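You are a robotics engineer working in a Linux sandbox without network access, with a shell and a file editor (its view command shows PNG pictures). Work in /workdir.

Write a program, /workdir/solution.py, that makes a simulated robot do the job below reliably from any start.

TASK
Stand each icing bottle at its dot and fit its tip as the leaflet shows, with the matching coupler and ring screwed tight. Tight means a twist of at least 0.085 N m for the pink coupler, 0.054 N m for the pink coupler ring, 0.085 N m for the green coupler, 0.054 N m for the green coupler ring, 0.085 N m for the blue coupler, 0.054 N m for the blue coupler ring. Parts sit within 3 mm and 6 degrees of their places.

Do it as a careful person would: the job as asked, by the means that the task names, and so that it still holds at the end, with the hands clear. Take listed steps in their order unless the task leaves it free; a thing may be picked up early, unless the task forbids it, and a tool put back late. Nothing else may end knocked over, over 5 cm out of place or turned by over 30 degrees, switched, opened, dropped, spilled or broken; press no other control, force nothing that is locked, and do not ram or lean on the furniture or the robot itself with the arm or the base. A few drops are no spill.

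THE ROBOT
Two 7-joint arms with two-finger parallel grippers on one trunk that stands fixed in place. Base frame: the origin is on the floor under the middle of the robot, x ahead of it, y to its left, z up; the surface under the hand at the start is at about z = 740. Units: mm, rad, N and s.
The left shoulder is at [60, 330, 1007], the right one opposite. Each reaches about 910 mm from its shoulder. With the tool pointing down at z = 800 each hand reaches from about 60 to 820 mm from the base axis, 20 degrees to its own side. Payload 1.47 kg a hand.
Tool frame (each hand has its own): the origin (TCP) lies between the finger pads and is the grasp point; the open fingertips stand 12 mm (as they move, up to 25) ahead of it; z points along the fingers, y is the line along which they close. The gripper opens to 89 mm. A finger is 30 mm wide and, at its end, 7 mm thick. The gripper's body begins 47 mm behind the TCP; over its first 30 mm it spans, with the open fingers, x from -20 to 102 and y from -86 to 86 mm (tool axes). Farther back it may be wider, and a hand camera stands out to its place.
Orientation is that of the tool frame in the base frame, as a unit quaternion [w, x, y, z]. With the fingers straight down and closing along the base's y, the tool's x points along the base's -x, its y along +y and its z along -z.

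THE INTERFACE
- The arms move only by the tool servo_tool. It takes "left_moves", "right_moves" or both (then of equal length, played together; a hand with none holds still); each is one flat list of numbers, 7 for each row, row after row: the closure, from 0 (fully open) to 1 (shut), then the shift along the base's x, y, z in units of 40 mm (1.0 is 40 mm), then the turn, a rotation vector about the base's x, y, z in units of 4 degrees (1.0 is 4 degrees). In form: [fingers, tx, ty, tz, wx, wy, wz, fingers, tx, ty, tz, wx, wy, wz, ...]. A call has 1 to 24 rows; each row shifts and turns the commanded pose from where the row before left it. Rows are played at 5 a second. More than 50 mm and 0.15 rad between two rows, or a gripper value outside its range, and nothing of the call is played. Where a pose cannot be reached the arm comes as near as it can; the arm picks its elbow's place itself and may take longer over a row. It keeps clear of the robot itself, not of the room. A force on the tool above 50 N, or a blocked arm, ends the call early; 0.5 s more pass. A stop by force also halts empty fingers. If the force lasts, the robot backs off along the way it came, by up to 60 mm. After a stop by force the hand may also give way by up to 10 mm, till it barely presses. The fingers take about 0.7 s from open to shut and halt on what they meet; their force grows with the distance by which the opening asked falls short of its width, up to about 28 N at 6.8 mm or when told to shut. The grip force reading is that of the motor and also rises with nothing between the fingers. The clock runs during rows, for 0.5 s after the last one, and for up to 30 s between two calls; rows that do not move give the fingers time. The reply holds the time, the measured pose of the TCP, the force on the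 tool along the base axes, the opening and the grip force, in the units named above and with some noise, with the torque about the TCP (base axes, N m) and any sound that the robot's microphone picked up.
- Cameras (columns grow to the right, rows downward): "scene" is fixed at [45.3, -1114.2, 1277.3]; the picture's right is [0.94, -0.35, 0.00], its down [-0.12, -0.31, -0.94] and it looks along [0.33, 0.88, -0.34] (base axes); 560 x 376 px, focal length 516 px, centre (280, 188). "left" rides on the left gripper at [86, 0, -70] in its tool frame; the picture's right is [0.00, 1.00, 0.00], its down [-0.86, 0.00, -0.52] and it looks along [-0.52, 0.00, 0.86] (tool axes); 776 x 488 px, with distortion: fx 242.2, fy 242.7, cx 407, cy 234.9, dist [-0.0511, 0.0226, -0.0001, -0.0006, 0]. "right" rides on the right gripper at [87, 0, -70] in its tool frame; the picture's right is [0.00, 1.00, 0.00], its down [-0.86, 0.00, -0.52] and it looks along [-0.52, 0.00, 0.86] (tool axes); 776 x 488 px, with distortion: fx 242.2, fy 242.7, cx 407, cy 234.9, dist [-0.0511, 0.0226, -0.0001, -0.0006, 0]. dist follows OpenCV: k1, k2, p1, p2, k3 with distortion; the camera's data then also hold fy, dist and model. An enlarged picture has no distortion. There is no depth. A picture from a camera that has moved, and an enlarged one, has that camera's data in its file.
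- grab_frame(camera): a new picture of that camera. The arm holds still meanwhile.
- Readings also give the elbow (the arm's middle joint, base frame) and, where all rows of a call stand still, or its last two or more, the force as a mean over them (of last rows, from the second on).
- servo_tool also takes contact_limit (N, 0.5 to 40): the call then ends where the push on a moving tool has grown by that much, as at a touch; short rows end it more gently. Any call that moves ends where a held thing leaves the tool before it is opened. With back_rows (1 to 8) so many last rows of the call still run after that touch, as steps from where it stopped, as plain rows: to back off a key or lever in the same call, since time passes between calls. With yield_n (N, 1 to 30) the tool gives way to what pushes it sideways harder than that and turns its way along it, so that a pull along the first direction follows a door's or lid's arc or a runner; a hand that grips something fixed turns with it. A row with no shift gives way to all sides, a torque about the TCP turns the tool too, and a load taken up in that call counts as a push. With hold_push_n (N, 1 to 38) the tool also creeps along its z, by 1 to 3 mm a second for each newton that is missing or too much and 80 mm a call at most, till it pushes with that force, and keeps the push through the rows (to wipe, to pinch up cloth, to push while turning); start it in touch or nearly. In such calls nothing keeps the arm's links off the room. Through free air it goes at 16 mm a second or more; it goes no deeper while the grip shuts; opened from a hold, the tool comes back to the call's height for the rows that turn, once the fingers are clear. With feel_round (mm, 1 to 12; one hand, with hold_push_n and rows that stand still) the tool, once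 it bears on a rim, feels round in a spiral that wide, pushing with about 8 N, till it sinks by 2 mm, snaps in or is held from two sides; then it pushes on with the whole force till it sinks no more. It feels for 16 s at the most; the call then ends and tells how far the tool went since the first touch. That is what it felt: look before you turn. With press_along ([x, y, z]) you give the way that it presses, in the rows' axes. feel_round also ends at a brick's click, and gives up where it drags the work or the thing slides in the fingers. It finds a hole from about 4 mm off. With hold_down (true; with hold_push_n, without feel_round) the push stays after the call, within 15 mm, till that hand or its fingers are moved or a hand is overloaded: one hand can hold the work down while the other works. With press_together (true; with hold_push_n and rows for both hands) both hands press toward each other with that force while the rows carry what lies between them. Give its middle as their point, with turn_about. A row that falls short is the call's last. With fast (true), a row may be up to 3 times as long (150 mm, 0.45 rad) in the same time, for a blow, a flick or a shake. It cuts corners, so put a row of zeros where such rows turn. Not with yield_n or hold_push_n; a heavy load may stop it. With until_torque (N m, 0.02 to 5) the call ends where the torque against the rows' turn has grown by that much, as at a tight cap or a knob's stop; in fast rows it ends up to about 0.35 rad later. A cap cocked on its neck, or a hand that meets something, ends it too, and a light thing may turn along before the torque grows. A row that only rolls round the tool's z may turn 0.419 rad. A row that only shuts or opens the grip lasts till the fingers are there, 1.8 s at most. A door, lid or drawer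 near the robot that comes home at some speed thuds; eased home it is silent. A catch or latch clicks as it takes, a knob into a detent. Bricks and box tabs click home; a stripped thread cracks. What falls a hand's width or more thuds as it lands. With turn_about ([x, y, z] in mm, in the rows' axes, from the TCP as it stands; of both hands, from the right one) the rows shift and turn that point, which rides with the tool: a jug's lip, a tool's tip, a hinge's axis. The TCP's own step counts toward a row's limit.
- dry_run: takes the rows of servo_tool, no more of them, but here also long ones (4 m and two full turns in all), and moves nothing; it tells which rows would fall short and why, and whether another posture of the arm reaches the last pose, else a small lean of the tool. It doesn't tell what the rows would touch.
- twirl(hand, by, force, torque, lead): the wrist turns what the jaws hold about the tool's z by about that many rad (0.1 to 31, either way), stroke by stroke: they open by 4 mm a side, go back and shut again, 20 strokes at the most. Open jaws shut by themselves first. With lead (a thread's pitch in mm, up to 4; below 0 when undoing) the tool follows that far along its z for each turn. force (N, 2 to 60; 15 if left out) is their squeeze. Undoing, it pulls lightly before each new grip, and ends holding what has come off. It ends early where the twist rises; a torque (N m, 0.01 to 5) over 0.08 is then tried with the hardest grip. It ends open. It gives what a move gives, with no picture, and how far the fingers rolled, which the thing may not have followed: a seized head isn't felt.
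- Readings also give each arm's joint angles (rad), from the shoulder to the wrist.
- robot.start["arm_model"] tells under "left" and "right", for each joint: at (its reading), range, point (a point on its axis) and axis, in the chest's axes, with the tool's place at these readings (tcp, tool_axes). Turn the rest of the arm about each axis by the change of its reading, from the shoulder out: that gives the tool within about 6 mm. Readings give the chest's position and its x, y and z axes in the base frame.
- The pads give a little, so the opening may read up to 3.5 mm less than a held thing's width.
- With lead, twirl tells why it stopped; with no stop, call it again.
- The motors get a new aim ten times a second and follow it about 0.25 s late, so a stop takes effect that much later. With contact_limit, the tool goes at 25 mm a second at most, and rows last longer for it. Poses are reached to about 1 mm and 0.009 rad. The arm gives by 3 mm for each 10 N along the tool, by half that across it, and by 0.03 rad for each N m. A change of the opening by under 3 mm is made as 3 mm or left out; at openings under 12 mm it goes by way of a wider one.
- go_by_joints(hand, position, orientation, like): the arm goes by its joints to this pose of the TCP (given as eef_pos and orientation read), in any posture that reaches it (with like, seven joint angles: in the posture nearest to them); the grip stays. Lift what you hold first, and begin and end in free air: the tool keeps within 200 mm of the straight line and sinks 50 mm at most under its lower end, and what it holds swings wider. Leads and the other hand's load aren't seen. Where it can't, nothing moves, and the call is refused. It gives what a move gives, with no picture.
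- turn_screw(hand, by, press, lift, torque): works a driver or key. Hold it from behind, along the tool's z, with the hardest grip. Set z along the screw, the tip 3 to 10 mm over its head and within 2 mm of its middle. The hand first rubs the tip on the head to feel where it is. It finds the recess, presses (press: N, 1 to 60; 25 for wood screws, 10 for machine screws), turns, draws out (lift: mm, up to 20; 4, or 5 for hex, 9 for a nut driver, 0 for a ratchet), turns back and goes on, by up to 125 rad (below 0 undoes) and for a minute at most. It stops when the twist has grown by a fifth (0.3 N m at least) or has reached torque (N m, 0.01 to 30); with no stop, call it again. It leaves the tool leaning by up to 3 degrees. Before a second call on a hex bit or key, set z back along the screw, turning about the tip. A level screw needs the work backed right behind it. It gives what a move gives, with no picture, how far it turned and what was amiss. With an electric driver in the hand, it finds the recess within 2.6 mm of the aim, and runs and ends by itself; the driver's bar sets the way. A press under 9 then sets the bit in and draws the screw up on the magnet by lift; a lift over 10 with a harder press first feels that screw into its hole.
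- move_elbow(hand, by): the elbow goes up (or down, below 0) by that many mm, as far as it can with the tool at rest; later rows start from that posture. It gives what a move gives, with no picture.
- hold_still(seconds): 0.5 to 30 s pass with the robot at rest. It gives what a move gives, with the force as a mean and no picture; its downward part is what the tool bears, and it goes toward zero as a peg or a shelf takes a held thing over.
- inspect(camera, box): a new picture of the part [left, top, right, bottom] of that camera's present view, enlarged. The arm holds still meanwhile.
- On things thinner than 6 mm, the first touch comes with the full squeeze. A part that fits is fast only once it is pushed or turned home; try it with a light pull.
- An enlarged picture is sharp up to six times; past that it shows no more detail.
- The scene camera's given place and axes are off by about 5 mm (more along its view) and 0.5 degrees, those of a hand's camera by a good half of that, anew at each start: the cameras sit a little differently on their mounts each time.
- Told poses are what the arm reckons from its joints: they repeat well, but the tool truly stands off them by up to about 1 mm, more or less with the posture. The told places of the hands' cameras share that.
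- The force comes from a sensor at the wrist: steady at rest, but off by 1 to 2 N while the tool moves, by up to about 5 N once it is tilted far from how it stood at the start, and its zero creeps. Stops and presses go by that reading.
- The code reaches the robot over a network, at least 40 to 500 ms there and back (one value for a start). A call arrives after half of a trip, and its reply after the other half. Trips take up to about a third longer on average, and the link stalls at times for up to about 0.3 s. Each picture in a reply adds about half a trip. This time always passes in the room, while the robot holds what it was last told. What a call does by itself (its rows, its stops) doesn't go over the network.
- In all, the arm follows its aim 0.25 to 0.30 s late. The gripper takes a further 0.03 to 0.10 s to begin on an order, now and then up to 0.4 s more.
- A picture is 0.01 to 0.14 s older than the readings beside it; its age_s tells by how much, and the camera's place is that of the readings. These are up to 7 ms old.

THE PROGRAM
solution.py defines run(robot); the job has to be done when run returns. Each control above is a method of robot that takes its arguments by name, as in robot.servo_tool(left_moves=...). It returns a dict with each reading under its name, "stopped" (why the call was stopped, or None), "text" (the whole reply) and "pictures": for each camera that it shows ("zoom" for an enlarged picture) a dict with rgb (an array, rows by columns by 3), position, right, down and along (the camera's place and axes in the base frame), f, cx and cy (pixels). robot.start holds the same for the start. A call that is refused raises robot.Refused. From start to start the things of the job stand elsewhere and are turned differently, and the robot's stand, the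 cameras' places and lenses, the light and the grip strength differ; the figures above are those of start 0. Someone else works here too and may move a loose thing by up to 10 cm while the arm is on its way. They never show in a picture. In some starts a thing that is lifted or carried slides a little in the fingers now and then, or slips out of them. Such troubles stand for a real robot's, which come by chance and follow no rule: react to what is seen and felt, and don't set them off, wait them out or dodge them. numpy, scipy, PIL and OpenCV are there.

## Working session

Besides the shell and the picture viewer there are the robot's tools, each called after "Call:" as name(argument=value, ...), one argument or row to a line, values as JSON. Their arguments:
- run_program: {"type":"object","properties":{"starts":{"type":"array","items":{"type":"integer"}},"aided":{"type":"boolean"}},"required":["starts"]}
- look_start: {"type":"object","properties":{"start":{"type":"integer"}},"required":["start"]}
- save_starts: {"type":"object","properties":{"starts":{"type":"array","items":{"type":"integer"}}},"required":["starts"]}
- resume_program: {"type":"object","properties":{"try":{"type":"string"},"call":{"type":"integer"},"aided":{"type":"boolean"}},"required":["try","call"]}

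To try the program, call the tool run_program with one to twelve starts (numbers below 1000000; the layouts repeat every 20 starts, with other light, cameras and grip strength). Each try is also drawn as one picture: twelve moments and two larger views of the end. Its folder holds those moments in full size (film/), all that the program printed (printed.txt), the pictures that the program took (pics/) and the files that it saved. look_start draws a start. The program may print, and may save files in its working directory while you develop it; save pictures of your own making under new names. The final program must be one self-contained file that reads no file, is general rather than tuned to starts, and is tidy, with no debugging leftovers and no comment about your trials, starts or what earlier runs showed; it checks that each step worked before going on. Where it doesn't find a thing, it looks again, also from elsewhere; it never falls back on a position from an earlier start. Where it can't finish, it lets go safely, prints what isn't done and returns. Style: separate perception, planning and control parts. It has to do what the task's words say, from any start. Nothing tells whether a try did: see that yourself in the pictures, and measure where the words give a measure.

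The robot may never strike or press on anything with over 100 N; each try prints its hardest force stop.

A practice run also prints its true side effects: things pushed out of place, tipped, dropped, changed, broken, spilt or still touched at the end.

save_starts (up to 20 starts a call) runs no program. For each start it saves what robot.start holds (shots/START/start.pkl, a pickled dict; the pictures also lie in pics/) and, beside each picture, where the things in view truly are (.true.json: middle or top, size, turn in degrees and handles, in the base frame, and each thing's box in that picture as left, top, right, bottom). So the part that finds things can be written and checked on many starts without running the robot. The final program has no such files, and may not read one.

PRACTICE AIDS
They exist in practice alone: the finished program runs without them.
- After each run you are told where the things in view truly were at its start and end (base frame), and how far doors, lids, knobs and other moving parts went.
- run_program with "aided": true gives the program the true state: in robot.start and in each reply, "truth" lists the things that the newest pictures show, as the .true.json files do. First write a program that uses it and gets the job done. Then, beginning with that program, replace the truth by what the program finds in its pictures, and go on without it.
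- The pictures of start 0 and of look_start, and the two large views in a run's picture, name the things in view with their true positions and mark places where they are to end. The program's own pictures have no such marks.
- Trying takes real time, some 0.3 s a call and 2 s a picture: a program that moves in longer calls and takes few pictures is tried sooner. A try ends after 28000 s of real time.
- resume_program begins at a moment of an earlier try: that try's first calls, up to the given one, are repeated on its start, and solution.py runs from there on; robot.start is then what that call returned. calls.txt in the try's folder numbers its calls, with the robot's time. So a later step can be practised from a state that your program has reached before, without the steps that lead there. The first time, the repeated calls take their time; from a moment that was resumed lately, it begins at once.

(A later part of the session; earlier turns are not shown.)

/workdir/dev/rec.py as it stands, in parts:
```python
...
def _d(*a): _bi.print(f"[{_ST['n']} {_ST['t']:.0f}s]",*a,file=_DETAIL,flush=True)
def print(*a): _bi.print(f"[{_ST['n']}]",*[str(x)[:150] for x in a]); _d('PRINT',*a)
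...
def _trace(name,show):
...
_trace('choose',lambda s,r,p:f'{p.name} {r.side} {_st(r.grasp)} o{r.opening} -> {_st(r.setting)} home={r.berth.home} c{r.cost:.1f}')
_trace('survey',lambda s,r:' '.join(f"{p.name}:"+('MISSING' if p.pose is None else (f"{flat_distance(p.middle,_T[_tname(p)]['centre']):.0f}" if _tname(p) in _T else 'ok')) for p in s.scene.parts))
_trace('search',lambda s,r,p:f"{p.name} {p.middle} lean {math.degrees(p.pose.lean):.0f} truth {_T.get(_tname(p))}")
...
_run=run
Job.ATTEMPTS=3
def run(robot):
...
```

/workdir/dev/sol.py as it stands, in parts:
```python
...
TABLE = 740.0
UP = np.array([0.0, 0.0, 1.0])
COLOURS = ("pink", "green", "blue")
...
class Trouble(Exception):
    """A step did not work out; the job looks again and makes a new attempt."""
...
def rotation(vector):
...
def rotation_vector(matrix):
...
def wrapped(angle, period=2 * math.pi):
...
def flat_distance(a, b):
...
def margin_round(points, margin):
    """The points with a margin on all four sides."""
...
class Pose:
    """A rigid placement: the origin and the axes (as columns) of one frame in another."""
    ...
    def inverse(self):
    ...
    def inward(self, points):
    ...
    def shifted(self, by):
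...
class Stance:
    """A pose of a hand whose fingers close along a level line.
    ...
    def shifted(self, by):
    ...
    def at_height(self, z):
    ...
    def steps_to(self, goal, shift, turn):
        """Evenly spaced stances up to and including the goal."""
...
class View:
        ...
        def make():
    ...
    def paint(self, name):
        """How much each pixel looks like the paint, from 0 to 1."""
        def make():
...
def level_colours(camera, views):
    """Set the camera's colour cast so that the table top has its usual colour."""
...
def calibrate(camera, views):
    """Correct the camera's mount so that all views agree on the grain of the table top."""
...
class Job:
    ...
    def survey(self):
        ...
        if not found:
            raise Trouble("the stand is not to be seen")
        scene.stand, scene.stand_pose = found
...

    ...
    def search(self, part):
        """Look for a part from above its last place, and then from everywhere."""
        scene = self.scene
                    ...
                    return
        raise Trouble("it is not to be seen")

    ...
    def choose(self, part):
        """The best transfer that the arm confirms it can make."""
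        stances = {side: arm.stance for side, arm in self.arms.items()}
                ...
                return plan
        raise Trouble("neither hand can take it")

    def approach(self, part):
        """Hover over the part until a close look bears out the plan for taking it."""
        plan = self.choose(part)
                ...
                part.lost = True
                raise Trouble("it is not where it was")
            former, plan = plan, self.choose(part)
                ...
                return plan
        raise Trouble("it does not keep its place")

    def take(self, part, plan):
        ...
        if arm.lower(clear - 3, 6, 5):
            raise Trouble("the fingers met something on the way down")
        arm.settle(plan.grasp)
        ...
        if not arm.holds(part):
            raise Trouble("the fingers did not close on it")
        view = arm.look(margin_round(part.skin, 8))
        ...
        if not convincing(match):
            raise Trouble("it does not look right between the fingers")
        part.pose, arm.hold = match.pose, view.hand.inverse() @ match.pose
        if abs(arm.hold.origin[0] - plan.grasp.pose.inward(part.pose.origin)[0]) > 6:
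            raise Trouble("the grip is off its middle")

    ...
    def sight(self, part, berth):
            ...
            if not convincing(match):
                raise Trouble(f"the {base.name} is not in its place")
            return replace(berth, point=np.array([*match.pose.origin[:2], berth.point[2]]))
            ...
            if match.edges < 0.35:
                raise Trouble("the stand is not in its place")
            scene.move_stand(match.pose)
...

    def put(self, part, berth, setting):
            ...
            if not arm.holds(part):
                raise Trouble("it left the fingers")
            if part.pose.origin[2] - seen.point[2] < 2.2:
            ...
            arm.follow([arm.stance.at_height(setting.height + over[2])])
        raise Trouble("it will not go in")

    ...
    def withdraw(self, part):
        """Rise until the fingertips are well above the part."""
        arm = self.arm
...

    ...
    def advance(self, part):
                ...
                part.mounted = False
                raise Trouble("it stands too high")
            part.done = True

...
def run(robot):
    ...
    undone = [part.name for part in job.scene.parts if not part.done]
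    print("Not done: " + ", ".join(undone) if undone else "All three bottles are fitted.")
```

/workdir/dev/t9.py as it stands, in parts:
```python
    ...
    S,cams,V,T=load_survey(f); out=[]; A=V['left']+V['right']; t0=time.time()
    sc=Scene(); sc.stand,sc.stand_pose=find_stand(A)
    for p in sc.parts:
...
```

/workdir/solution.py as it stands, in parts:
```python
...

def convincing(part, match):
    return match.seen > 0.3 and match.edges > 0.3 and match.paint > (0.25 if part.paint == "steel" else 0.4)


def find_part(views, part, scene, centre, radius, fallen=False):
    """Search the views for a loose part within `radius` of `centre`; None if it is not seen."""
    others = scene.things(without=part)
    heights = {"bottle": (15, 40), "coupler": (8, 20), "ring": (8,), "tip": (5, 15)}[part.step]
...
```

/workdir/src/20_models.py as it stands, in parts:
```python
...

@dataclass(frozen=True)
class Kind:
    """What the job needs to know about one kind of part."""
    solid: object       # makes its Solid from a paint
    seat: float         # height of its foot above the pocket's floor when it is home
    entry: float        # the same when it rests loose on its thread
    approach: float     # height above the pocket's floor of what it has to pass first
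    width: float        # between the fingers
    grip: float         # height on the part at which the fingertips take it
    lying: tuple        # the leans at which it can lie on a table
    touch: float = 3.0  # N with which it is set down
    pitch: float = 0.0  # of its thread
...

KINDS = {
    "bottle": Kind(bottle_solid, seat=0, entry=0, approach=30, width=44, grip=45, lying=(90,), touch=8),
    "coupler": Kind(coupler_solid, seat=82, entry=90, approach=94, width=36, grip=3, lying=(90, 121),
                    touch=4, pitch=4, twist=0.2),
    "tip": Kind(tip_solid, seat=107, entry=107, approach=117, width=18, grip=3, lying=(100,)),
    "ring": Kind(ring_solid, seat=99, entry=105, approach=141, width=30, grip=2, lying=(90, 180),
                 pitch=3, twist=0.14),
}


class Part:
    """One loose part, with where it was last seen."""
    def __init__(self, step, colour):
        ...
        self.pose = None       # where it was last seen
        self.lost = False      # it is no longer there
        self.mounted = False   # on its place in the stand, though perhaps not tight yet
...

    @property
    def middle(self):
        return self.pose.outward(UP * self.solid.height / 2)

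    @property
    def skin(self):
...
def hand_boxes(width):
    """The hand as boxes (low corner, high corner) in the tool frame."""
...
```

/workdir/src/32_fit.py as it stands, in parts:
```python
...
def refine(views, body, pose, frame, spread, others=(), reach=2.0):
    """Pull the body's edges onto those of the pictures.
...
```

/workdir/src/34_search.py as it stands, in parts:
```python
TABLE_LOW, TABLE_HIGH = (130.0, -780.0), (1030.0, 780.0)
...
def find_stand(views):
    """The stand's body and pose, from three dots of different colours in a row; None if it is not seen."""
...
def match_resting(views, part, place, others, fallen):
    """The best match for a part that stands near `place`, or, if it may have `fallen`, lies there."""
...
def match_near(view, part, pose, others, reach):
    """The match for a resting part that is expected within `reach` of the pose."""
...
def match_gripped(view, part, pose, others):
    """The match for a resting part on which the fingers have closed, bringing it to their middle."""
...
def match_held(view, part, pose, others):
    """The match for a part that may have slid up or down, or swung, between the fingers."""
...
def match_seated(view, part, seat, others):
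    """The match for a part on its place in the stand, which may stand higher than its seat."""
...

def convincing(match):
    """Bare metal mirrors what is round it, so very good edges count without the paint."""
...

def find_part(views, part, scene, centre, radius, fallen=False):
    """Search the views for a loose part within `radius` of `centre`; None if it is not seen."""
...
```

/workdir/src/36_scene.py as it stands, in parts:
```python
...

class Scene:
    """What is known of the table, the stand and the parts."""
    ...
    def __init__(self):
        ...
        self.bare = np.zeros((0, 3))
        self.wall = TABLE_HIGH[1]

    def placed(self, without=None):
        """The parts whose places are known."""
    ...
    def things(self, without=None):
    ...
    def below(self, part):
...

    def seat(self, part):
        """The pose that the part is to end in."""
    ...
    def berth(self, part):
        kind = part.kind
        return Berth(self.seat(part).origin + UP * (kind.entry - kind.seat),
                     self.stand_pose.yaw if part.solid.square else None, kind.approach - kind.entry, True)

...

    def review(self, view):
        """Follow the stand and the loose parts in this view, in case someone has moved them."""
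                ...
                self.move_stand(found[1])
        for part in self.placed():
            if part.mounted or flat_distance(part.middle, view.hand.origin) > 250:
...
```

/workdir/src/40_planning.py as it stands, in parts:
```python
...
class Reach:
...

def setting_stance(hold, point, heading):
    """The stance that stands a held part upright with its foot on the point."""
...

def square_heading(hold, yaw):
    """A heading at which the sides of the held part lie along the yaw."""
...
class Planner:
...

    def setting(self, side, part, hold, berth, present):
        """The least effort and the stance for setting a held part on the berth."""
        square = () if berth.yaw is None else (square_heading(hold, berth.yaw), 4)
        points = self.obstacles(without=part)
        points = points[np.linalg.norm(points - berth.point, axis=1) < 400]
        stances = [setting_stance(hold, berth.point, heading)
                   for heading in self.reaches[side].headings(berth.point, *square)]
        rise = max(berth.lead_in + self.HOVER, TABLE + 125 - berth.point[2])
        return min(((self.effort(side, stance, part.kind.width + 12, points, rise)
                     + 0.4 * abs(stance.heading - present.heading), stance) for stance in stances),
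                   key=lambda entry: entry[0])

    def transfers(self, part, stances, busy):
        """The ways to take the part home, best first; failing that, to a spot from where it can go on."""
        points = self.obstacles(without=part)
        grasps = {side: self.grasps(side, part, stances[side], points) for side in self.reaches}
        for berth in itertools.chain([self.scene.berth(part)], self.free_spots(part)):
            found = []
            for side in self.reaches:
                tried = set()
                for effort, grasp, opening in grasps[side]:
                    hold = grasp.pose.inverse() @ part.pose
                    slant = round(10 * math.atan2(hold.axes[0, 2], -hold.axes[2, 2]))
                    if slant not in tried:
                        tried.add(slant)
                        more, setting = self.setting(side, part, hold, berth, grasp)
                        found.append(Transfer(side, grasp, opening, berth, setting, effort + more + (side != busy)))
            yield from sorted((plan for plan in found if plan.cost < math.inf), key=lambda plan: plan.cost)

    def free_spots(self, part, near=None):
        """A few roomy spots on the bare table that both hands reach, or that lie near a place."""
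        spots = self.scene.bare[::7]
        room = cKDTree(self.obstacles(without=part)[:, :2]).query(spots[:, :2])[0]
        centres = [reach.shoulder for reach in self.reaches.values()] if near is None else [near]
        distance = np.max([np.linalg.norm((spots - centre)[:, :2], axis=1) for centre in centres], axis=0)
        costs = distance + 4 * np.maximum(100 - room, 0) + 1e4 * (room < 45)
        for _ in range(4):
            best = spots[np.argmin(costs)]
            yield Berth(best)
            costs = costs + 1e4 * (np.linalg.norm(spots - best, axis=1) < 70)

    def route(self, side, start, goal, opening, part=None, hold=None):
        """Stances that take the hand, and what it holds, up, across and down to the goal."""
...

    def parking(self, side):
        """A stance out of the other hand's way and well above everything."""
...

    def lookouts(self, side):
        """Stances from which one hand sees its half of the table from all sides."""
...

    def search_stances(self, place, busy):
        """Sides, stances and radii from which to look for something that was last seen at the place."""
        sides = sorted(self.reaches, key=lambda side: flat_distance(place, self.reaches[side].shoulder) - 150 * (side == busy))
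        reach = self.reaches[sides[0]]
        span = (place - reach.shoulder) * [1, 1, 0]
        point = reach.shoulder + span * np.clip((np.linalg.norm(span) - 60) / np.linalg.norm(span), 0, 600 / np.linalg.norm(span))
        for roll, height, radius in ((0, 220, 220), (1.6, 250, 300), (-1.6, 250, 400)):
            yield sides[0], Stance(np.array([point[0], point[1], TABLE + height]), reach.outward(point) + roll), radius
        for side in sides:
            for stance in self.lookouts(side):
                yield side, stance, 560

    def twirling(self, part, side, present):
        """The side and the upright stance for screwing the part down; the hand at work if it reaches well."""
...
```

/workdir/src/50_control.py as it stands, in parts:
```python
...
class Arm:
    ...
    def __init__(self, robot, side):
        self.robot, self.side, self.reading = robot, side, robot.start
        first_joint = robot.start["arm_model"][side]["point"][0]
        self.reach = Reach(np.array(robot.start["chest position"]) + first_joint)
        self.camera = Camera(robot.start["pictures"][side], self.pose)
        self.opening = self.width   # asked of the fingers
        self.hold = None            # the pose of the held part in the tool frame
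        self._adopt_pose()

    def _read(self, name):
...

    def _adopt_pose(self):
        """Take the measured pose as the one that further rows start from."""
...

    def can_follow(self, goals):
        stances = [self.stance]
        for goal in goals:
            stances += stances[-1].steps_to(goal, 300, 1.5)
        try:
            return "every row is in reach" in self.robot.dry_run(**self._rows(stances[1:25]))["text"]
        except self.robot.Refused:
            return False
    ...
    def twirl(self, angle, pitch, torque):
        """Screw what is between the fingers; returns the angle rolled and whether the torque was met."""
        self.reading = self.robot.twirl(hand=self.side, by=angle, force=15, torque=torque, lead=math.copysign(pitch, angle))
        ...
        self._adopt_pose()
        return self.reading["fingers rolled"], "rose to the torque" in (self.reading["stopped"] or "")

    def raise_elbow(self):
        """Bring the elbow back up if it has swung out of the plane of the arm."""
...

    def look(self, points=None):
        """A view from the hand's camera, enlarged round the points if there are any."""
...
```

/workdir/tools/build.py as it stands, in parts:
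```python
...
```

```bash
cd /workdir; python - <<'E'
def sub(p,a,b,n=1):
    s=open(p).read(); assert s.count(a)>=1,(p,a); s=s.replace(a,b) if n==0 else s.replace(a,b,n); open(p,'w').write(s)
def between(p,a,b,new):
    s=open(p).read(); i=s.index(a); j=s.index(b,i) if b else len(s); open(p,'w').write(s[:i]+new+s[j:])

between('src/34_search.py','def convincing','def find_part','''def convincing(part, match):
    """Bare metal mirrors what is round it, so good edges count even without the paint."""
    beyond_doubt = match.edges > (0.38 if part.paint == "steel" else 0.5)
    return match.seen > 0.3 and match.edges > 0.3 and (match.paint > 0.3 or beyond_doubt)


''')
sub('src/34_search.py','convincing(match)','convincing(part, match)',0)
sub('src/36_scene.py','convincing(match)','convincing(part, match)',0)

# models
sub('src/20_models.py','''    lying: tuple        # the leans at which it can lie on a table
''','''    lying: tuple        # the leans (degrees) at which it can lie on a table
    rights: float       # the lean (degrees) from which it drops back onto its foot
''')
between('src/20_models.py','KINDS = {','class Part','''KINDS = {
    "bottle": Kind(bottle_solid, seat=0, entry=0, approach=30, width=44, grip=45, lying=(90,), rights=14, touch=8),
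    "coupler": Kind(coupler_solid, seat=82, entry=90, approach=94, width=36, grip=3, lying=(90, 121), rights=42,
                    touch=4, pitch=4, twist=0.2),
    "tip": Kind(tip_solid, seat=107, entry=107, approach=117, width=18, grip=3, lying=(100,), rights=25),
    "ring": Kind(ring_solid, seat=99, entry=105, approach=141, width=30, grip=2, lying=(90, 180), rights=45,
                 pitch=3, twist=0.14),
}


''')
sub('src/20_models.py','# it is no longer there','# it has to be looked for again')

# scene
between('src/36_scene.py','@dataclass','class Scene','''@dataclass(frozen=True)
class Berth:
    """Where a part is to be set down: on its place in the stand, or on the table on its way there."""
    point: np.ndarray      # for the middle of its foot
    home: bool = False
    yaw: float = None      # of a square opening
    lead_in: float = 0.0   # how far above the point its foot first has to fit round or into something
    lean: float = 0.0      # at which it is let go on the table


''')
sub('src/36_scene.py','''        return Berth(self.seat(part).origin + UP * (kind.entry - kind.seat),
                     self.stand_pose.yaw if part.solid.square else None, kind.approach - kind.entry, True)''',
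'''        return Berth(self.seat(part).origin + UP * (kind.entry - kind.seat), True,
                     self.stand_pose.yaw if part.solid.square else None, kind.approach - kind.entry)''')
sub('src/36_scene.py','self.wall = TABLE_HIGH[1]\n','self.wall = None   # its y; it stands to the left\n')
between('src/36_scene.py','    def review','        for part in self.placed():','''    def follow_stand(self, views):
        """Find the stand in the views, where it was or elsewhere; returns whether it is seen."""
        pose = self.stand_pose
        match = refine(views, self.stand, pose, pose, [2, 2, 0, 0, 0, 0.02], self.things()[:-1], 3)
        if match.edges > 0.35 and match.paint > 0.5:
            return True
        found = find_stand(views)
        if found:
            self.move_stand(found[1])
        return bool(found)

    def review(self, view):
        """Follow the stand and the loose parts in this view, in case someone has moved them."""
        if flat_distance(self.stand_pose.origin, view.hand.origin) < 350:
            self.follow_stand([view])
''')
sub('src/36_scene.py','''    def seat(self, part):''','''    def stack_tops(self):
        """Of each stack the topmost part, and the next one if that has got lost and may be there."""
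        tops = []
        for colour in COLOURS:
            stack = [part for part in self.parts if part.colour == colour]
            count = sum(part.mounted for part in stack)
            tops += stack[:count][-1:] + [part for part in stack[count:count + 1] if part.lost]
        return tops

    def seat(self, part):''')

# planning
P='src/40_planning.py'
sub(P,'''@dataclass
class Transfer''','''class Linkage:
    """The joints of one arm. The robot moves them as little as it can, which tells where the elbow will go."""

    def __init__(self, model, chest):
        self.zero, self.axes = np.array(model["at"]), np.array(model["axis"])
        self.points = np.array(model["point"]) + chest
        self.tool = Pose(np.array(model["tcp"]) + chest, np.transpose(model["tool_axes"]))

    def _posture(self, angles):
        """The tool's pose, its Jacobian (m and rad), and how far the elbow stands out to its own side."""
        link, points, axes = Pose(), [], []
        for point, axis, angle in zip(self.points, self.axes, angles - self.zero):
            points.append(link.outward(point))
            axes.append(link.axes @ axis)
            turn = rotation(axis * angle)
            link = link @ Pose(point - turn @ point, turn)
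        tool = link @ self.tool
        jacobian = np.hstack([np.cross(axes, tool.origin - points) / 1000, axes]).T
        return tool, jacobian, points[3][1] * np.sign(points[0][1])

    def _moved(self, angles, goal):
        for _ in range(2):
            tool, jacobian, _ = self._posture(angles)
            error = np.concatenate([(goal.origin - tool.origin) / 1000, rotation_vector(goal.axes @ tool.axes.T)])
            angles = angles + jacobian.T @ np.linalg.solve(jacobian @ jacobian.T + 1e-4 * np.eye(6), error)
        return angles

    def sway(self, angles, stances):
        """How far the elbow stands out at most while the hand goes through the stances."""
        postures = itertools.accumulate((stance.pose for stance in stances), self._moved, initial=angles)
        return max(self._posture(posture)[2] for posture in postures)

    def tucked(self, angles):
        """Joint angles for the same pose of the tool with the elbow a little farther in."""
        tool, jacobian, _ = self._posture(angles)
        idle = 0.15 * np.linalg.svd(jacobian)[2][-1]
        return self._moved(min(angles + idle, angles - idle, key=lambda posture: self._posture(posture)[2]), tool)


@dataclass
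class Transfer''')
between(P,'def setting_stance','def square_heading','''def slant(hold):
    """The tilt of the hand at which the part that it holds stands upright."""
    return math.atan2(hold.axes[0, 2], -hold.axes[2, 2])


def setting_stance(hold, point, heading):
    """The stance that stands a held part upright with its foot on the point."""
    return Stance(point - Stance(np.zeros(3), heading, slant(hold)).pose.outward(hold.origin), heading, slant(hold))


def leaning_stances(part, hold, berth, heading):
    """The stances that bring a held part, at the berth's lean, onto the table or to just above it."""
    for tilt in {wrapped(slant(hold) + berth.lean), wrapped(slant(hold) - berth.lean)}:
        hand = Stance(np.zeros(3), heading, tilt).pose
        skin = (hand @ hold).outward(part.solid.skin)
        drop = max(0, skin[:, 2].min() + 2 - bottoms(hand, hand_boxes(part.kind.width + 12)[:8]).min())
        if drop < 9:
            yield Stance(berth.point - [*skin.mean(0)[:2], skin[:, 2].min() - drop], heading, tilt)


''')
between(P,'    def setting(self','    def route','''    def setting(self, side, part, hold, berth, present):
        """The least effort and the stance for setting a held part on the berth."""
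        reach, points = self.reaches[side], self.obstacles(without=part)
        points = points[np.linalg.norm(points - berth.point, axis=1) < 400]
        if berth.home:
            square = () if berth.yaw is None else (square_heading(hold, berth.yaw), 4)
            stances = [setting_stance(hold, berth.point, heading) for heading in reach.headings(berth.point, *square)]
        else:
            stances = [stance for heading in reach.headings(berth.point, count=12)
                       for stance in leaning_stances(part, hold, berth, heading)]
        rise = max(berth.lead_in + self.HOVER, TABLE + 125 - berth.point[2])
        return min(((self.effort(side, stance, part.kind.width + 12, points, rise)
                     + 0.4 * abs(stance.heading - present.heading), stance) for stance in stances),
                   key=lambda entry: entry[0], default=(math.inf, None))

    def transfers(self, part, stances, busy):
        """The ways to take the part home, best first; failing that, to a spot from where it can go on."""
        points = self.obstacles(without=part)
        grasps = {side: self.grasps(side, part, stances[side], points) for side in self.reaches}
        for berth in itertools.chain([self.scene.berth(part)], self.stopovers(part)):
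            found = []
            for side in self.reaches:
                tried = set()
                for effort, grasp, opening in grasps[side]:
                    hold = grasp.pose.inverse() @ part.pose
                    if round(10 * slant(hold)) not in tried:
                        tried.add(round(10 * slant(hold)))
                        more, setting = self.setting(side, part, hold, berth, grasp)
                        found.append(Transfer(side, grasp, opening, berth, setting, effort + more + (side != busy)))
            yield from sorted((plan for plan in found if plan.cost < math.inf), key=lambda plan: plan.cost)

    def stopovers(self, part):
        """Roomy berths on the table that both hands reach; those that right a fallen part come first."""
        spots = self.scene.bare[::7]
        room = cKDTree(self.obstacles(without=part)[:, :2]).query(spots[:, :2])[0]
        distance = np.max([np.linalg.norm((spots - reach.shoulder)[:, :2], axis=1)
                           for reach in self.reaches.values()], axis=0)
        costs, chosen = distance + 4 * np.maximum(100 - room, 0) + 1e4 * (room < 45), []
        for _ in range(4):
            chosen.append(spots[np.argmin(costs)])
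            costs = costs + 1e4 * (np.linalg.norm(spots - chosen[-1], axis=1) < 70)
        leans = [0.0]
        if part.pose.lean > 0.5:
            on_its_side = (90, 105) if part.pose.lean > 2.6 else ()
            leans = [*np.radians([0, part.kind.rights / 2, part.kind.rights, *on_its_side]), part.pose.lean]
        for lean, spot in itertools.product(leans, chosen):
            yield Berth(spot, lean=lean)

''')
between(P,'    def parking','    def lookouts','''    def elbow_room(self, side):
        """How far the elbow may stand out; until the room has been seen, no farther than the shoulder."""
        shoulder = abs(self.reaches[side].shoulder[1])
        if self.scene.wall is None:
            return shoulder + 15
        return np.clip(self.scene.wall - 135, shoulder + 10, shoulder + 150) if side == "left" else shoulder + 150

    def parking(self, side):
        """A stance out of the other hand's way and well above everything."""
        reach = self.reaches[side]
        aside = min(570.0, self.scene.wall - 140) if side == "left" else -570.0
        ahead = math.sqrt(max(330 ** 2 - (aside - reach.shoulder[1]) ** 2, 0))
        return Stance(np.array([reach.shoulder[0] + ahead, aside, TABLE + 270]), 0.0)

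    def nearer_first(self, place, busy):
        return sorted(self.reaches,
                      key=lambda side: flat_distance(place, self.reaches[side].shoulder) - 120 * (side == busy))

    def above(self, side, place, height):
        """The point at that height over the table, as near to the place as the arm comfortably reaches."""
        shoulder = self.reaches[side].shoulder
        share = np.clip(flat_distance(place, shoulder), 330, 600) / flat_distance(place, shoulder)
        return np.array([*(shoulder + (place - shoulder) * share)[:2], TABLE + height])

    def stand_views(self, busy):
        """Sides and stances from which to see the three stacks, with the camera on the side of the dots."""
        pose = self.scene.stand_pose
        side = self.nearer_first(pose.origin, busy)[0]
        point = self.above(side, pose.origin, 225)
        for turn in (0, 0.8, -0.8):
            heading = min(self.reaches[side].headings(point),
                          key=lambda heading: abs(wrapped(heading - pose.yaw + math.pi / 2 - turn)))
            yield side, Stance(point, heading)

''')
between(P,'    def search_stances','    def twirling','''    def search_stances(self, place, busy):
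        """Sides, stances and radii from which to look for something that was last seen at the place."""
        sides = self.nearer_first(place, busy)
        for roll, height, radius in ((0, 220, 220), (1.6, 250, 300), (-1.6, 250, 400)):
            point = self.above(sides[0], place, height)
            yield sides[0], Stance(point, self.reaches[sides[0]].outward(point) + roll), radius
        for side in sides:
            for stance in self.lookouts(side):
                yield side, stance, 1000

''')

# control
C='src/50_control.py'
sub(C,'''        first_joint = robot.start["arm_model"][side]["point"][0]
        self.reach = Reach(np.array(robot.start["chest position"]) + first_joint)
''','''        self.linkage = Linkage(robot.start["arm_model"][side], robot.start["chest position"])
        self.reach = Reach(self.linkage.points[0])
''')
sub(C,'''        self.hold = None            # the pose of the held part in the tool frame
''','''        self.hold = None            # the pose of the held part in the tool frame
        self.taken_at = None        # the stance in which it was taken
''')
sub(C,'''    def can_follow(self, goals):
        stances = [self.stance]
        for goal in goals:
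            stances += stances[-1].steps_to(goal, 300, 1.5)
        try:
            return "every row is in reach" in self.robot.dry_run(**self._rows(stances[1:25]))["text"]
''','''    def _steps(self, goals, shift, turn):
        return [stance for last, goal in zip([self.stance, *goals], goals) for stance in last.steps_to(goal, shift, turn)]

    def can_follow(self, goals):
        try:
            return "every row is in reach" in self.robot.dry_run(**self._rows(self._steps(goals, 300, 1.5)[:24]))["text"]
''')
between(C,'    def raise_elbow','    def look','''    def elbow_sway(self, goals):
        return self.linkage.sway(np.array(self._read("joint angles")), self._steps(goals, 50, 0.2))

    def tuck_elbow(self, goals, room):
        """With the hand at rest, swing the elbow in until it will keep within `room` on the way to the goals."""
        stances, postures = self._steps(goals, 50, 0.2), [np.array(self._read("joint angles"))]
        sways = [self.linkage.sway(postures[0], stances)]
        while sways[-1] > room and len(postures) < 15:
            postures.append(self.linkage.tucked(postures[-1]))
            sways.append(self.linkage.sway(postures[-1], stances))
        if np.argmin(sways) > 0:
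            try:
                self.reading = self.robot.go_by_joints(
                    hand=self.side, position=self._read("eef_pos"), orientation=self._read("orientation"),
                    like=postures[np.argmin(sways)].tolist())
            except self.robot.Refused:
                self.reading = self.robot.move_elbow(hand=self.side, by=150)
            self._adopt_pose()

''')
E
cat > src/60_job.py <<'E'


# ======================================================================================
# The job
# ======================================================================================

class Job:
    ATTEMPTS = 8

    def __init__(self, robot):
        self.arms = {side: Arm(robot, side) for side in ("right", "left")}
        self.arm = self.arms["right"]   # the one at work; the other is parked
        self.scene = Scene()
        self.planner = Planner(self.scene, {side: arm.reach for side, arm in self.arms.items()})

    # ---- getting about ----

    def go(self, way):
        """Follow a way that begins in free air, with the elbow clear of the wall also for work at its end."""
        arm, room = self.arm, self.planner.elbow_room(self.arm.side)
        work = [way[-1].shifted(-UP * 50), way[-1].shifted(UP * 50)]
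        if arm.elbow_sway(way + work) > room:
            arm.follow(way[:1])
            way = way[1:]
            arm.tuck_elbow(way + work, room - 5)
        arm.follow(way)

    def travel(self, goal, part=None):
        arm = self.arm
        opening = part.kind.width if part else max(arm.width, arm.opening)
        self.go(self.planner.route(arm.side, arm.stance, goal, opening, part, arm.hold))

    def use(self, side):
        if side != self.arm.side:
            self.travel(self.planner.parking(self.arm.side))
            self.arm = self.arms[side]
        return self.arm

    def view_from(self, side, stance):
        """A wide view from the stance, or None if the hand cannot get there."""
        try:
            self.use(side).opening = Arm.FULL_OPENING
            self.travel(stance)
        except Trouble:
            return None
        return self.arm.look()

    # ---- looking ----

    def look_round(self, side, rise):
        """Views of one hand's half of the table; they also calibrate its camera."""
        arm = self.arm = self.arms[side]
        lookouts, views = [stance.shifted(UP * rise) for stance in self.planner.lookouts(side)], []
        for stance in lookouts if lookouts[0].heading * arm.stance.heading > 0 else lookouts[::-1]:
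            self.go([arm.stance, stance])
            views.append(arm.look())
        level_colours(arm.camera, views)
        if not calibrate(arm.camera, views):
            raise Trouble("the table top is not to be made out")
        return views

    def survey(self, rise):
        """Look over the table with both hands and find everything."""
        scene, right, left = self.scene, self.arms["right"], self.arms["left"]
        if rise:
            self.arm = left
            self.go([left.stance, Stance(self.planner.above("left", left.reach.shoulder + [1, 0, 0], 300), 0.0)])
        views = self.look_round("right", rise)
        self.go([right.stance, self.planner.parking("right")])
        views += self.look_round("left", rise)
        found = find_stand(views)
        if not found:
            raise Trouble("the stand is not to be seen")
        scene.stand, scene.stand_pose = found
        for part in scene.parts:
            match = find_part(views, part, scene, scene.stand_pose.origin, 560)
            part.pose, part.lost = match.pose if match else None, not match
        scene.map_table(views)

    def examine(self, part):
        """Look closely at a loose part; returns whether it is where it was thought to be."""
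        view = self.arm.look(margin_round(part.skin, 12))
        others = self.scene.things(without=part)
        match = match_near(view, part, part.pose, others, 8)
        if match.edges < 0.45:
            other = match_resting([view], part, self.scene.surface_at(part.middle), others, fallen=True)
            other = match_near(view, part, other.pose, others, 3)
            match = other if other.edges > match.edges + 0.08 else match
        if convincing(part, match):
            part.pose = match.pose
        return convincing(part, match)

    def pose_in_stand(self, part):
        """Look closely at the part's place in the stand: its pose if it is there, otherwise None."""
        seat = self.scene.seat(part)
        view = self.arm.look(margin_round(seat.outward(part.solid.skin), 12))
        match = match_seated(view, part, seat, self.scene.things(without=part))
        return match.pose if convincing(part, match) else None

    def height_over_seat(self, part):
        pose = self.pose_in_stand(part)
        if pose is None:
            raise Trouble("it is not to be seen in its place")
        part.pose = pose
        return pose.origin[2] - self.scene.seat(part).origin[2]

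    def check_stand(self):
        """Look at the stand and its stacks; what all views contradict is put right in the scene."""
        scene, views, looks = self.scene, [], 0
        doubtful, poses = scene.stack_tops(), {}
        for side, stance in self.planner.stand_views(self.arm.side):
            views += filter(None, [self.view_from(side, stance)])
            if not views or not scene.follow_stand(views):
                continue
            looks += 1
            poses = {part: self.pose_in_stand(part) for part in doubtful}
            doubtful = [part for part in doubtful if (poses[part] is not None) != part.mounted]
            if not doubtful:
                return
        if looks < 2:
            raise Trouble("the stand is not to be seen")
        for part in doubtful:
            part.mounted, part.lost, part.done = not part.mounted, part.mounted, False
            part.pose = poses[part] or part.pose

    def search(self, part):
        """Look for a part from above its last place, and then from everywhere."""
        scene = self.scene
        last = scene.stand_pose.origin if part.pose is None else part.middle
        for side, stance, radius in self.planner.search_stances(last, self.arm.side):
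            view = self.view_from(side, stance)
            if view is None:
                continue
            scene.review(view)
            match = find_part([view], part, scene, last, radius, fallen=True)
            if match:
                part.pose = match.pose
                if self.examine(part):
                    part.lost = False
                    return
        raise Trouble("it is not to be seen")

    # ---- taking ----

    def choose(self, part):
        """The best transfer that the arm confirms it can make."""
        stances = {side: arm.stance for side, arm in self.arms.items()}
        for plan in itertools.islice(self.planner.transfers(part, stances, self.arm.side), 20):
            lifted, over = plan.grasp.shifted(UP * 100), plan.setting.shifted(UP * (plan.berth.lead_in + Planner.HOVER))
            if self.use(plan.side).can_follow([lifted, plan.grasp, lifted, over, plan.setting]):
                return plan
        raise Trouble("neither hand can take it")

    def approach(self, part):
        """Hover over the part until a close look bears out the plan for taking it."""
        plan = self.choose(part)
        for _ in range(4):
            self.arm.opening = plan.opening
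            self.travel(plan.grasp.shifted(UP * (part.solid.height - part.kind.grip + 35)))
            self.scene.review(self.arm.look())
            if not self.examine(part):
                part.lost = True
                raise Trouble("it is not where it was")
            former, plan = plan, self.choose(part)
            if (plan.side == former.side and np.linalg.norm(plan.grasp.point - former.grasp.point) < 15
                    and abs(plan.grasp.heading - former.grasp.heading) < 0.6 and plan.grasp.tilt == former.grasp.tilt):
                return plan
        raise Trouble("it does not keep its place")

    def straddle(self, part, stance, opening):
        """From above the part, bring the open fingers down on both sides of it."""
        arm = self.arm
        arm.opening = opening
        clear = part.skin[:, 2].max() - bottoms(stance.pose, hand_boxes(opening)).min() + 8
        arm.follow([stance.at_height(arm.stance.height), stance.shifted(UP * clear)])
        if arm.lower(clear - 3, 6, 5):
            raise Trouble("the fingers met something on the way down")
        arm.settle(stance)

    def take(self, part, plan):
        arm = self.arm
        self.straddle(part, plan.grasp, plan.opening)
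        arm.set_opening(0)
        if not arm.holds(part):
            raise Trouble("the fingers did not close on it")
        view = arm.look(margin_round(part.skin, 8))
        match = match_gripped(view, part, part.pose, self.scene.things(without=part))
        if not convincing(part, match):
            raise Trouble("it does not look right between the fingers")
        hold = view.hand.inverse() @ match.pose
        if abs(hold.origin[0] - plan.grasp.pose.inward(part.pose.origin)[0]) > 6:
            raise Trouble("the grip is off its middle")
        part.pose, arm.hold, arm.taken_at = match.pose, hold, arm.stance

    # ---- setting down ----

    def sight(self, part, berth):
        """Measure the held part and its place in one picture; returns the berth as seen."""
        arm, scene = self.arm, self.scene
        base = scene.below(part)[-1] if scene.below(part) else None
        part.pose = arm.pose @ arm.hold
        target = margin_round(berth.point[None] + UP * berth.lead_in, 25 if base else 70)
        view = arm.look(np.concatenate([margin_round(part.skin, 8), target, target - UP * 20]))
        match = match_held(view, part, part.pose, scene.things(without=part))
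        if not convincing(part, match):
            raise Trouble("it does not look right between the fingers")
        part.pose, arm.hold = match.pose, view.hand.inverse() @ match.pose
        if base:
            match = match_near(view, base, base.pose, scene.things(without=base), 4)
            if not convincing(base, match):
                raise Trouble(f"the {base.name} is not in its place")
            return replace(berth, point=np.array([*match.pose.origin[:2], berth.point[2]]))
        pose = scene.stand_pose
        match = refine([view], scene.stand, pose, Pose(berth.point), [2, 2, 0, 0, 0, 0.02], scene.things()[:-1], 3)
        if match.edges < 0.35:
            raise Trouble("the stand is not in its place")
        scene.move_stand(match.pose)
        return scene.berth(part)

    def mount(self, part, berth, setting):
        """Carry the held part to its place, ease it in and let go."""
        arm = self.arm
        over = UP * (berth.lead_in + Planner.HOVER)
        self.travel(setting.shifted(over), part)
        for _ in range(3):
            seen = self.sight(part, berth)
            heading = setting.heading
            if seen.yaw is not None:
                heading += wrapped(square_heading(arm.hold, seen.yaw) - heading, math.pi / 2)
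            setting = setting_stance(arm.hold, seen.point, heading)
            arm.follow([setting.shifted(over)])
            arm.settle(setting.shifted(UP * (berth.lead_in + 4)), arm.hold.origin)
            if berth.lead_in < 15 or not arm.lower(berth.lead_in - 2, part.kind.touch, 4):
                arm.lower((arm.pose @ arm.hold).origin[2] - seen.point[2] + 4, part.kind.touch, 1.5)
            part.pose = arm.pose @ arm.hold
            if not arm.holds(part):
                raise Trouble("it left the fingers")
            if part.pose.origin[2] - seen.point[2] < 2.2:
                self.let_go(part)
                part.pose, part.mounted = Pose.upright(seen.point, part.pose.yaw), True
                return
            arm.follow([arm.stance.at_height(setting.height + over[2])])
        raise Trouble("it will not go in")

    def set_down(self, part, stance):
        """Carry the held part to above the stance, lower it until it is borne, and let go."""
        self.travel(stance.shifted(UP * Planner.HOVER), part)
        self.arm.lower(Planner.HOVER + 3, part.kind.touch, 2)
        self.let_go(part)
        part.lost = True

    def let_go(self, part):
        arm = self.arm
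        if arm.hold is not None:
            part.pose, arm.hold = arm.pose @ arm.hold, None
        arm.set_opening(max(arm.width, part.kind.width) + 12)

    def withdraw(self, part):
        """Rise until the fingertips are well above the part."""
        arm = self.arm
        lowest = bottoms(arm.stance.pose, hand_boxes(arm.width)).min()
        arm.follow([arm.stance.shifted(UP * max(part.skin[:, 2].max() + 15 - lowest, 0))])

    # ---- screwing ----

    def hover_over(self, part):
        """Bring an upright hand above a part in the stand; returns how far above its seat the part is."""
        if flat_distance(self.arm.stance.point, part.middle) < 50:
            self.withdraw(part)
        side, stance = self.planner.twirling(part, self.arm.side, self.arm.stance)
        self.use(side).opening = part.kind.width + 16
        self.travel(stance.shifted(UP * 60))
        return self.height_over_seat(part)

    def screw(self, part, angle):
        """Turn a part that sits on its thread; returns whether the wrist met the twist that is asked."""
        side, stance = self.planner.twirling(part, self.arm.side, self.arm.stance)
        if side == self.arm.side and np.linalg.norm(stance.point - self.arm.stance.point) < 8 and self.arm.upright:
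            self.arm.settle(stance)
        else:
            self.hover_over(part)
            stance = grip_stance(part, part.pose, self.arm.stance.heading, 0.0, 2)
            self.straddle(part, stance, part.kind.width + 16)
        tight = self.arm.twirl(angle, part.kind.pitch, part.kind.twist * (1 if angle > 0 else 2))
        if self.arm.width < part.kind.width + 4:
            self.let_go(part)
        self.withdraw(part)
        return tight

    def secure(self, part):
        """Tighten a mounted part if it has a thread, and see that it is down on its seat."""
        kind = part.kind
        tight = self.screw(part, 19) if kind.pitch else True
        if flat_distance(self.arm.stance.point, part.middle) < 50:
            self.withdraw(part)
            height = self.height_over_seat(part)
        else:
            height = self.hover_over(part)
        if height < 3 and tight:
            part.done = True
            return
        if tight or height > kind.entry - kind.seat - 2:
            if kind.pitch:
                self.screw(part, -15)
                self.height_over_seat(part)
            part.mounted = False
            raise Trouble("it stands too high")
        raise Trouble("it is not tight yet")

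    # ---- the steps ----

    def advance(self, part):
        """Bring the part home, or at least one stage nearer to it."""
        if part.lost:
            self.search(part)
        if not part.mounted:
            plan = self.approach(part)
            self.take(part, plan)
            if not plan.berth.home:
                self.set_down(part, plan.setting)
                self.withdraw(part)
                return
            self.mount(part, plan.berth, plan.setting)
        self.secure(part)

    def empty_hand(self, part):
        """Put back what is still in the hand, open the fingers and rise clear."""
        arm = self.arm
        if arm.hold is not None:
            part.lost = True
            if arm.holds(part):
                self.set_down(part, arm.taken_at)
        if arm.hold is not None or arm.opening < part.kind.width:
            self.let_go(part)
        if part.pose is not None and flat_distance(arm.stance.point, part.middle) < 100:
            self.withdraw(part)

    def attempt(self, label, step, *arguments):
        """Run a step and report its trouble; returns whether it went through."""
        try:
            step(*arguments)
        except Trouble as trouble:
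            print(f"{label}: {trouble}")
            return False
        return True

    def recover(self, part):
        if not any(self.attempt(part.name, self.empty_hand, part) for _ in range(3)):
            self.attempt(part.name, self.arm.lower, self.arm.stance.height - TABLE, part.kind.touch, 4)
            self.let_go(part)
            self.attempt(part.name, self.withdraw, part)
        self.attempt("stand", self.check_stand)

    def next_part(self):
        return next((part for part in self.scene.parts if not part.done and part.attempts < self.ATTEMPTS
                     and all(other.done for other in self.scene.below(part))), None)

    def run(self):
        if not any(self.attempt("survey", self.survey, rise) for rise in (0, 20, 40)):
            return
        while self.next_part():
            while part := self.next_part():
                part.attempts += 1
                if not self.attempt(part.name, self.advance, part):
                    self.recover(part)
            self.attempt("stand", self.check_stand)


def run(robot):
    job = Job(robot)
    job.run()
    undone = [part.name for part in job.scene.parts if not part.done]
    print("Not done: " + ", ".join(undone) if undone else "All three bottles are fitted.")
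E
python - <<'E'
p='/workdir/src/50_control.py'; s=open(p).read()
s=s.replace('''    def _adopt_pose(self):''','''    @property
    def upright(self):
        return abs(self.stance.tilt) < 0.15

    def _adopt_pose(self):''')
s=s.replace('''returns the angle rolled and whether the torque was met."""''','''returns whether the torque was met."""''')
s=s.replace('''return self.reading["fingers rolled"], "rose''','''return "rose''')
open(p,'w').write(s)
p='/workdir/dev/rec.py'; s=open(p).read()
s=s.replace("_trace('survey',lambda s,r:","_trace('check_stand',lambda s,r:' '.join(p.name for p in s.scene.stack_tops()))\n_trace('survey',lambda s,r,a:f'wall {s.scene.wall} '+").replace('Job.ATTEMPTS=3','Job.ATTEMPTS=4')
s=s.replace("            extra=[","            if name=='go_by_joints': h=k['hand']; _d('tuck',h,np.array(r[h+'_elbow']),np.round(r[h+'_joint angles'],1),np.round(k['like'],1))\n            extra=[")
open(p,'w').write(s)
E
sed -i 's/find_stand(A)$/find_stand(A)/' dev/t9.py; (python dev/t9.py 0 > /tmp/a.txt 2>&1 &) ; sleep 2; python dev/t9.py 1; sleep 8; cat /tmp/a.txt
```

```text
301 l0:10 l0:10 r0:12 r0:12 r0:13 r0:13 r0:13 r0:13 r0:15 r0:14 r0:14 r0:14 9.9 2.6
303 gold tip 3:47,86 l0:10 l0:11 r0:14 r0:13 r0^:13 l15>:17 r0:16 r0^:14 r0:15 r0:15 r0^:14 r30:19 9.3 2.9
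305 green bottle 3:69,87 steel tip 0:45,55 l0:13 l15:16 l0:12 l0:13 l0^:13 l0^:13 r0:17 r0:17 r0:14 r0:15 r0:14 r0:14 8.5 2.5
307 l0:10 l0:11 l0:10 l0:13 l0:12 l0:12 r0:15 r0:13 r0:15 r0:14 r0:14 r0:13 8.8 2.9
309 l0:11 l0:11 r0:11 r0:12 r0:12 r0:12 r0:14 r0:14 r0:13 r0:14 r0:14 r0:14 9.1 2.7
311 l0:10 l0:11 l0:10 l0:12 l0:13 l0:12 r0:14 r0:14 r0:14 r0:14 r0:14 r0:14 8.6 3.0
313 l0:10 l0:10 l0:10 l0:12 l0:12 l0:12 r0:14 r0:15 r0:14 r0:14 r0:14 r0:15 9.6 2.9
315 l0:11 l0:11 l0:11 l0:13 l0:12 l0:13 r0:16 r0^:14 r30:21 l0:16 r0^:15 r0:14 8.5 3.0
317 gold tip 4:43,89 l0:13 l0:11 r0:12 r0:12 r0:12 r0^:12 r0:14 r0:15 r0:14 r0:14 r0:14 r0:14 9.5 2.8
319 steel tip 1:47,51 l0:11 l0:11 l0:11 l0:13 l0:12 l0:12 r0:15 r0:17 r15:17 r0:14 r0:15 l0:15 8.6 2.6
300 steel tip 1:49,54 l0:10 l0:11 l0:11 l0:12 l0:12 l0:12 r0:15 r0:14 r0:14 r0:14 r0:14 r0:14 9.6 2.9
302 gold tip 4:49,92 steel tip 2:49,59 l30:25 l30:19 l15:15 r0:14 r0:12 r15:15 r0:14 r0:16 r0:15 r0:14 r0^:14 r0:17 9.0 2.3
304 l0:13 l0:11 l0:11 l0:14 l0:12 l0:12 r0:15 r0:17 r0:15 r0:14 r0^:14 r0^:15 8.9 3.1
306 l0:11 l0:10 r0:12 r0:12 r0:12 l0:14 r0:14 r0:14 r0:14 r0:14 r0:14 r0:16 9.9 3.1
308 gold tip 4:42,74 copper tip 4:43,80 l0:10 l0:11 r0:11 r0:12 r0^:12 r0:12 r0:14 r0:13 r0:15 r0^:14 r0:14 r0:15 9.8 3.0
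310 l0:10 l0:10 l0:11 l0:12 l0^:12 l0:12 r0:14 r0^:14 r0:14 r0^:14 r0^:14 r0:13 9.4 3.2
312 l15:13 l0:10 l0:13 l0:12 l0:12 l0:13 r0:16 r0:14 r0:15 r0:14 r0:14 r0:15 7.9 2.3
314 l0:12 l0:12 r0:13 r0:12 r0:12 r0:13 r0:14 r0:16 r0:15 r0:14 r0:14 r0:14 9.0 2.3
316 l0:11 l0:12 l0:11 l0:12 l0:12 l0:12 r0:16 r0:15 r0:15 r0:14 r0:14 r15:17 8.7 2.8
318 l0:10 l0:12 l0:13 l0:15 r0:14 l0:15 r0:15 r0:14 r0:14 r0:15 r0^:14 r30:19 9.6 3.5
```

```bash
cd /workdir; python tools/build.py dev/rec.py; python -c "import solution"
```

```text
(no output)
```

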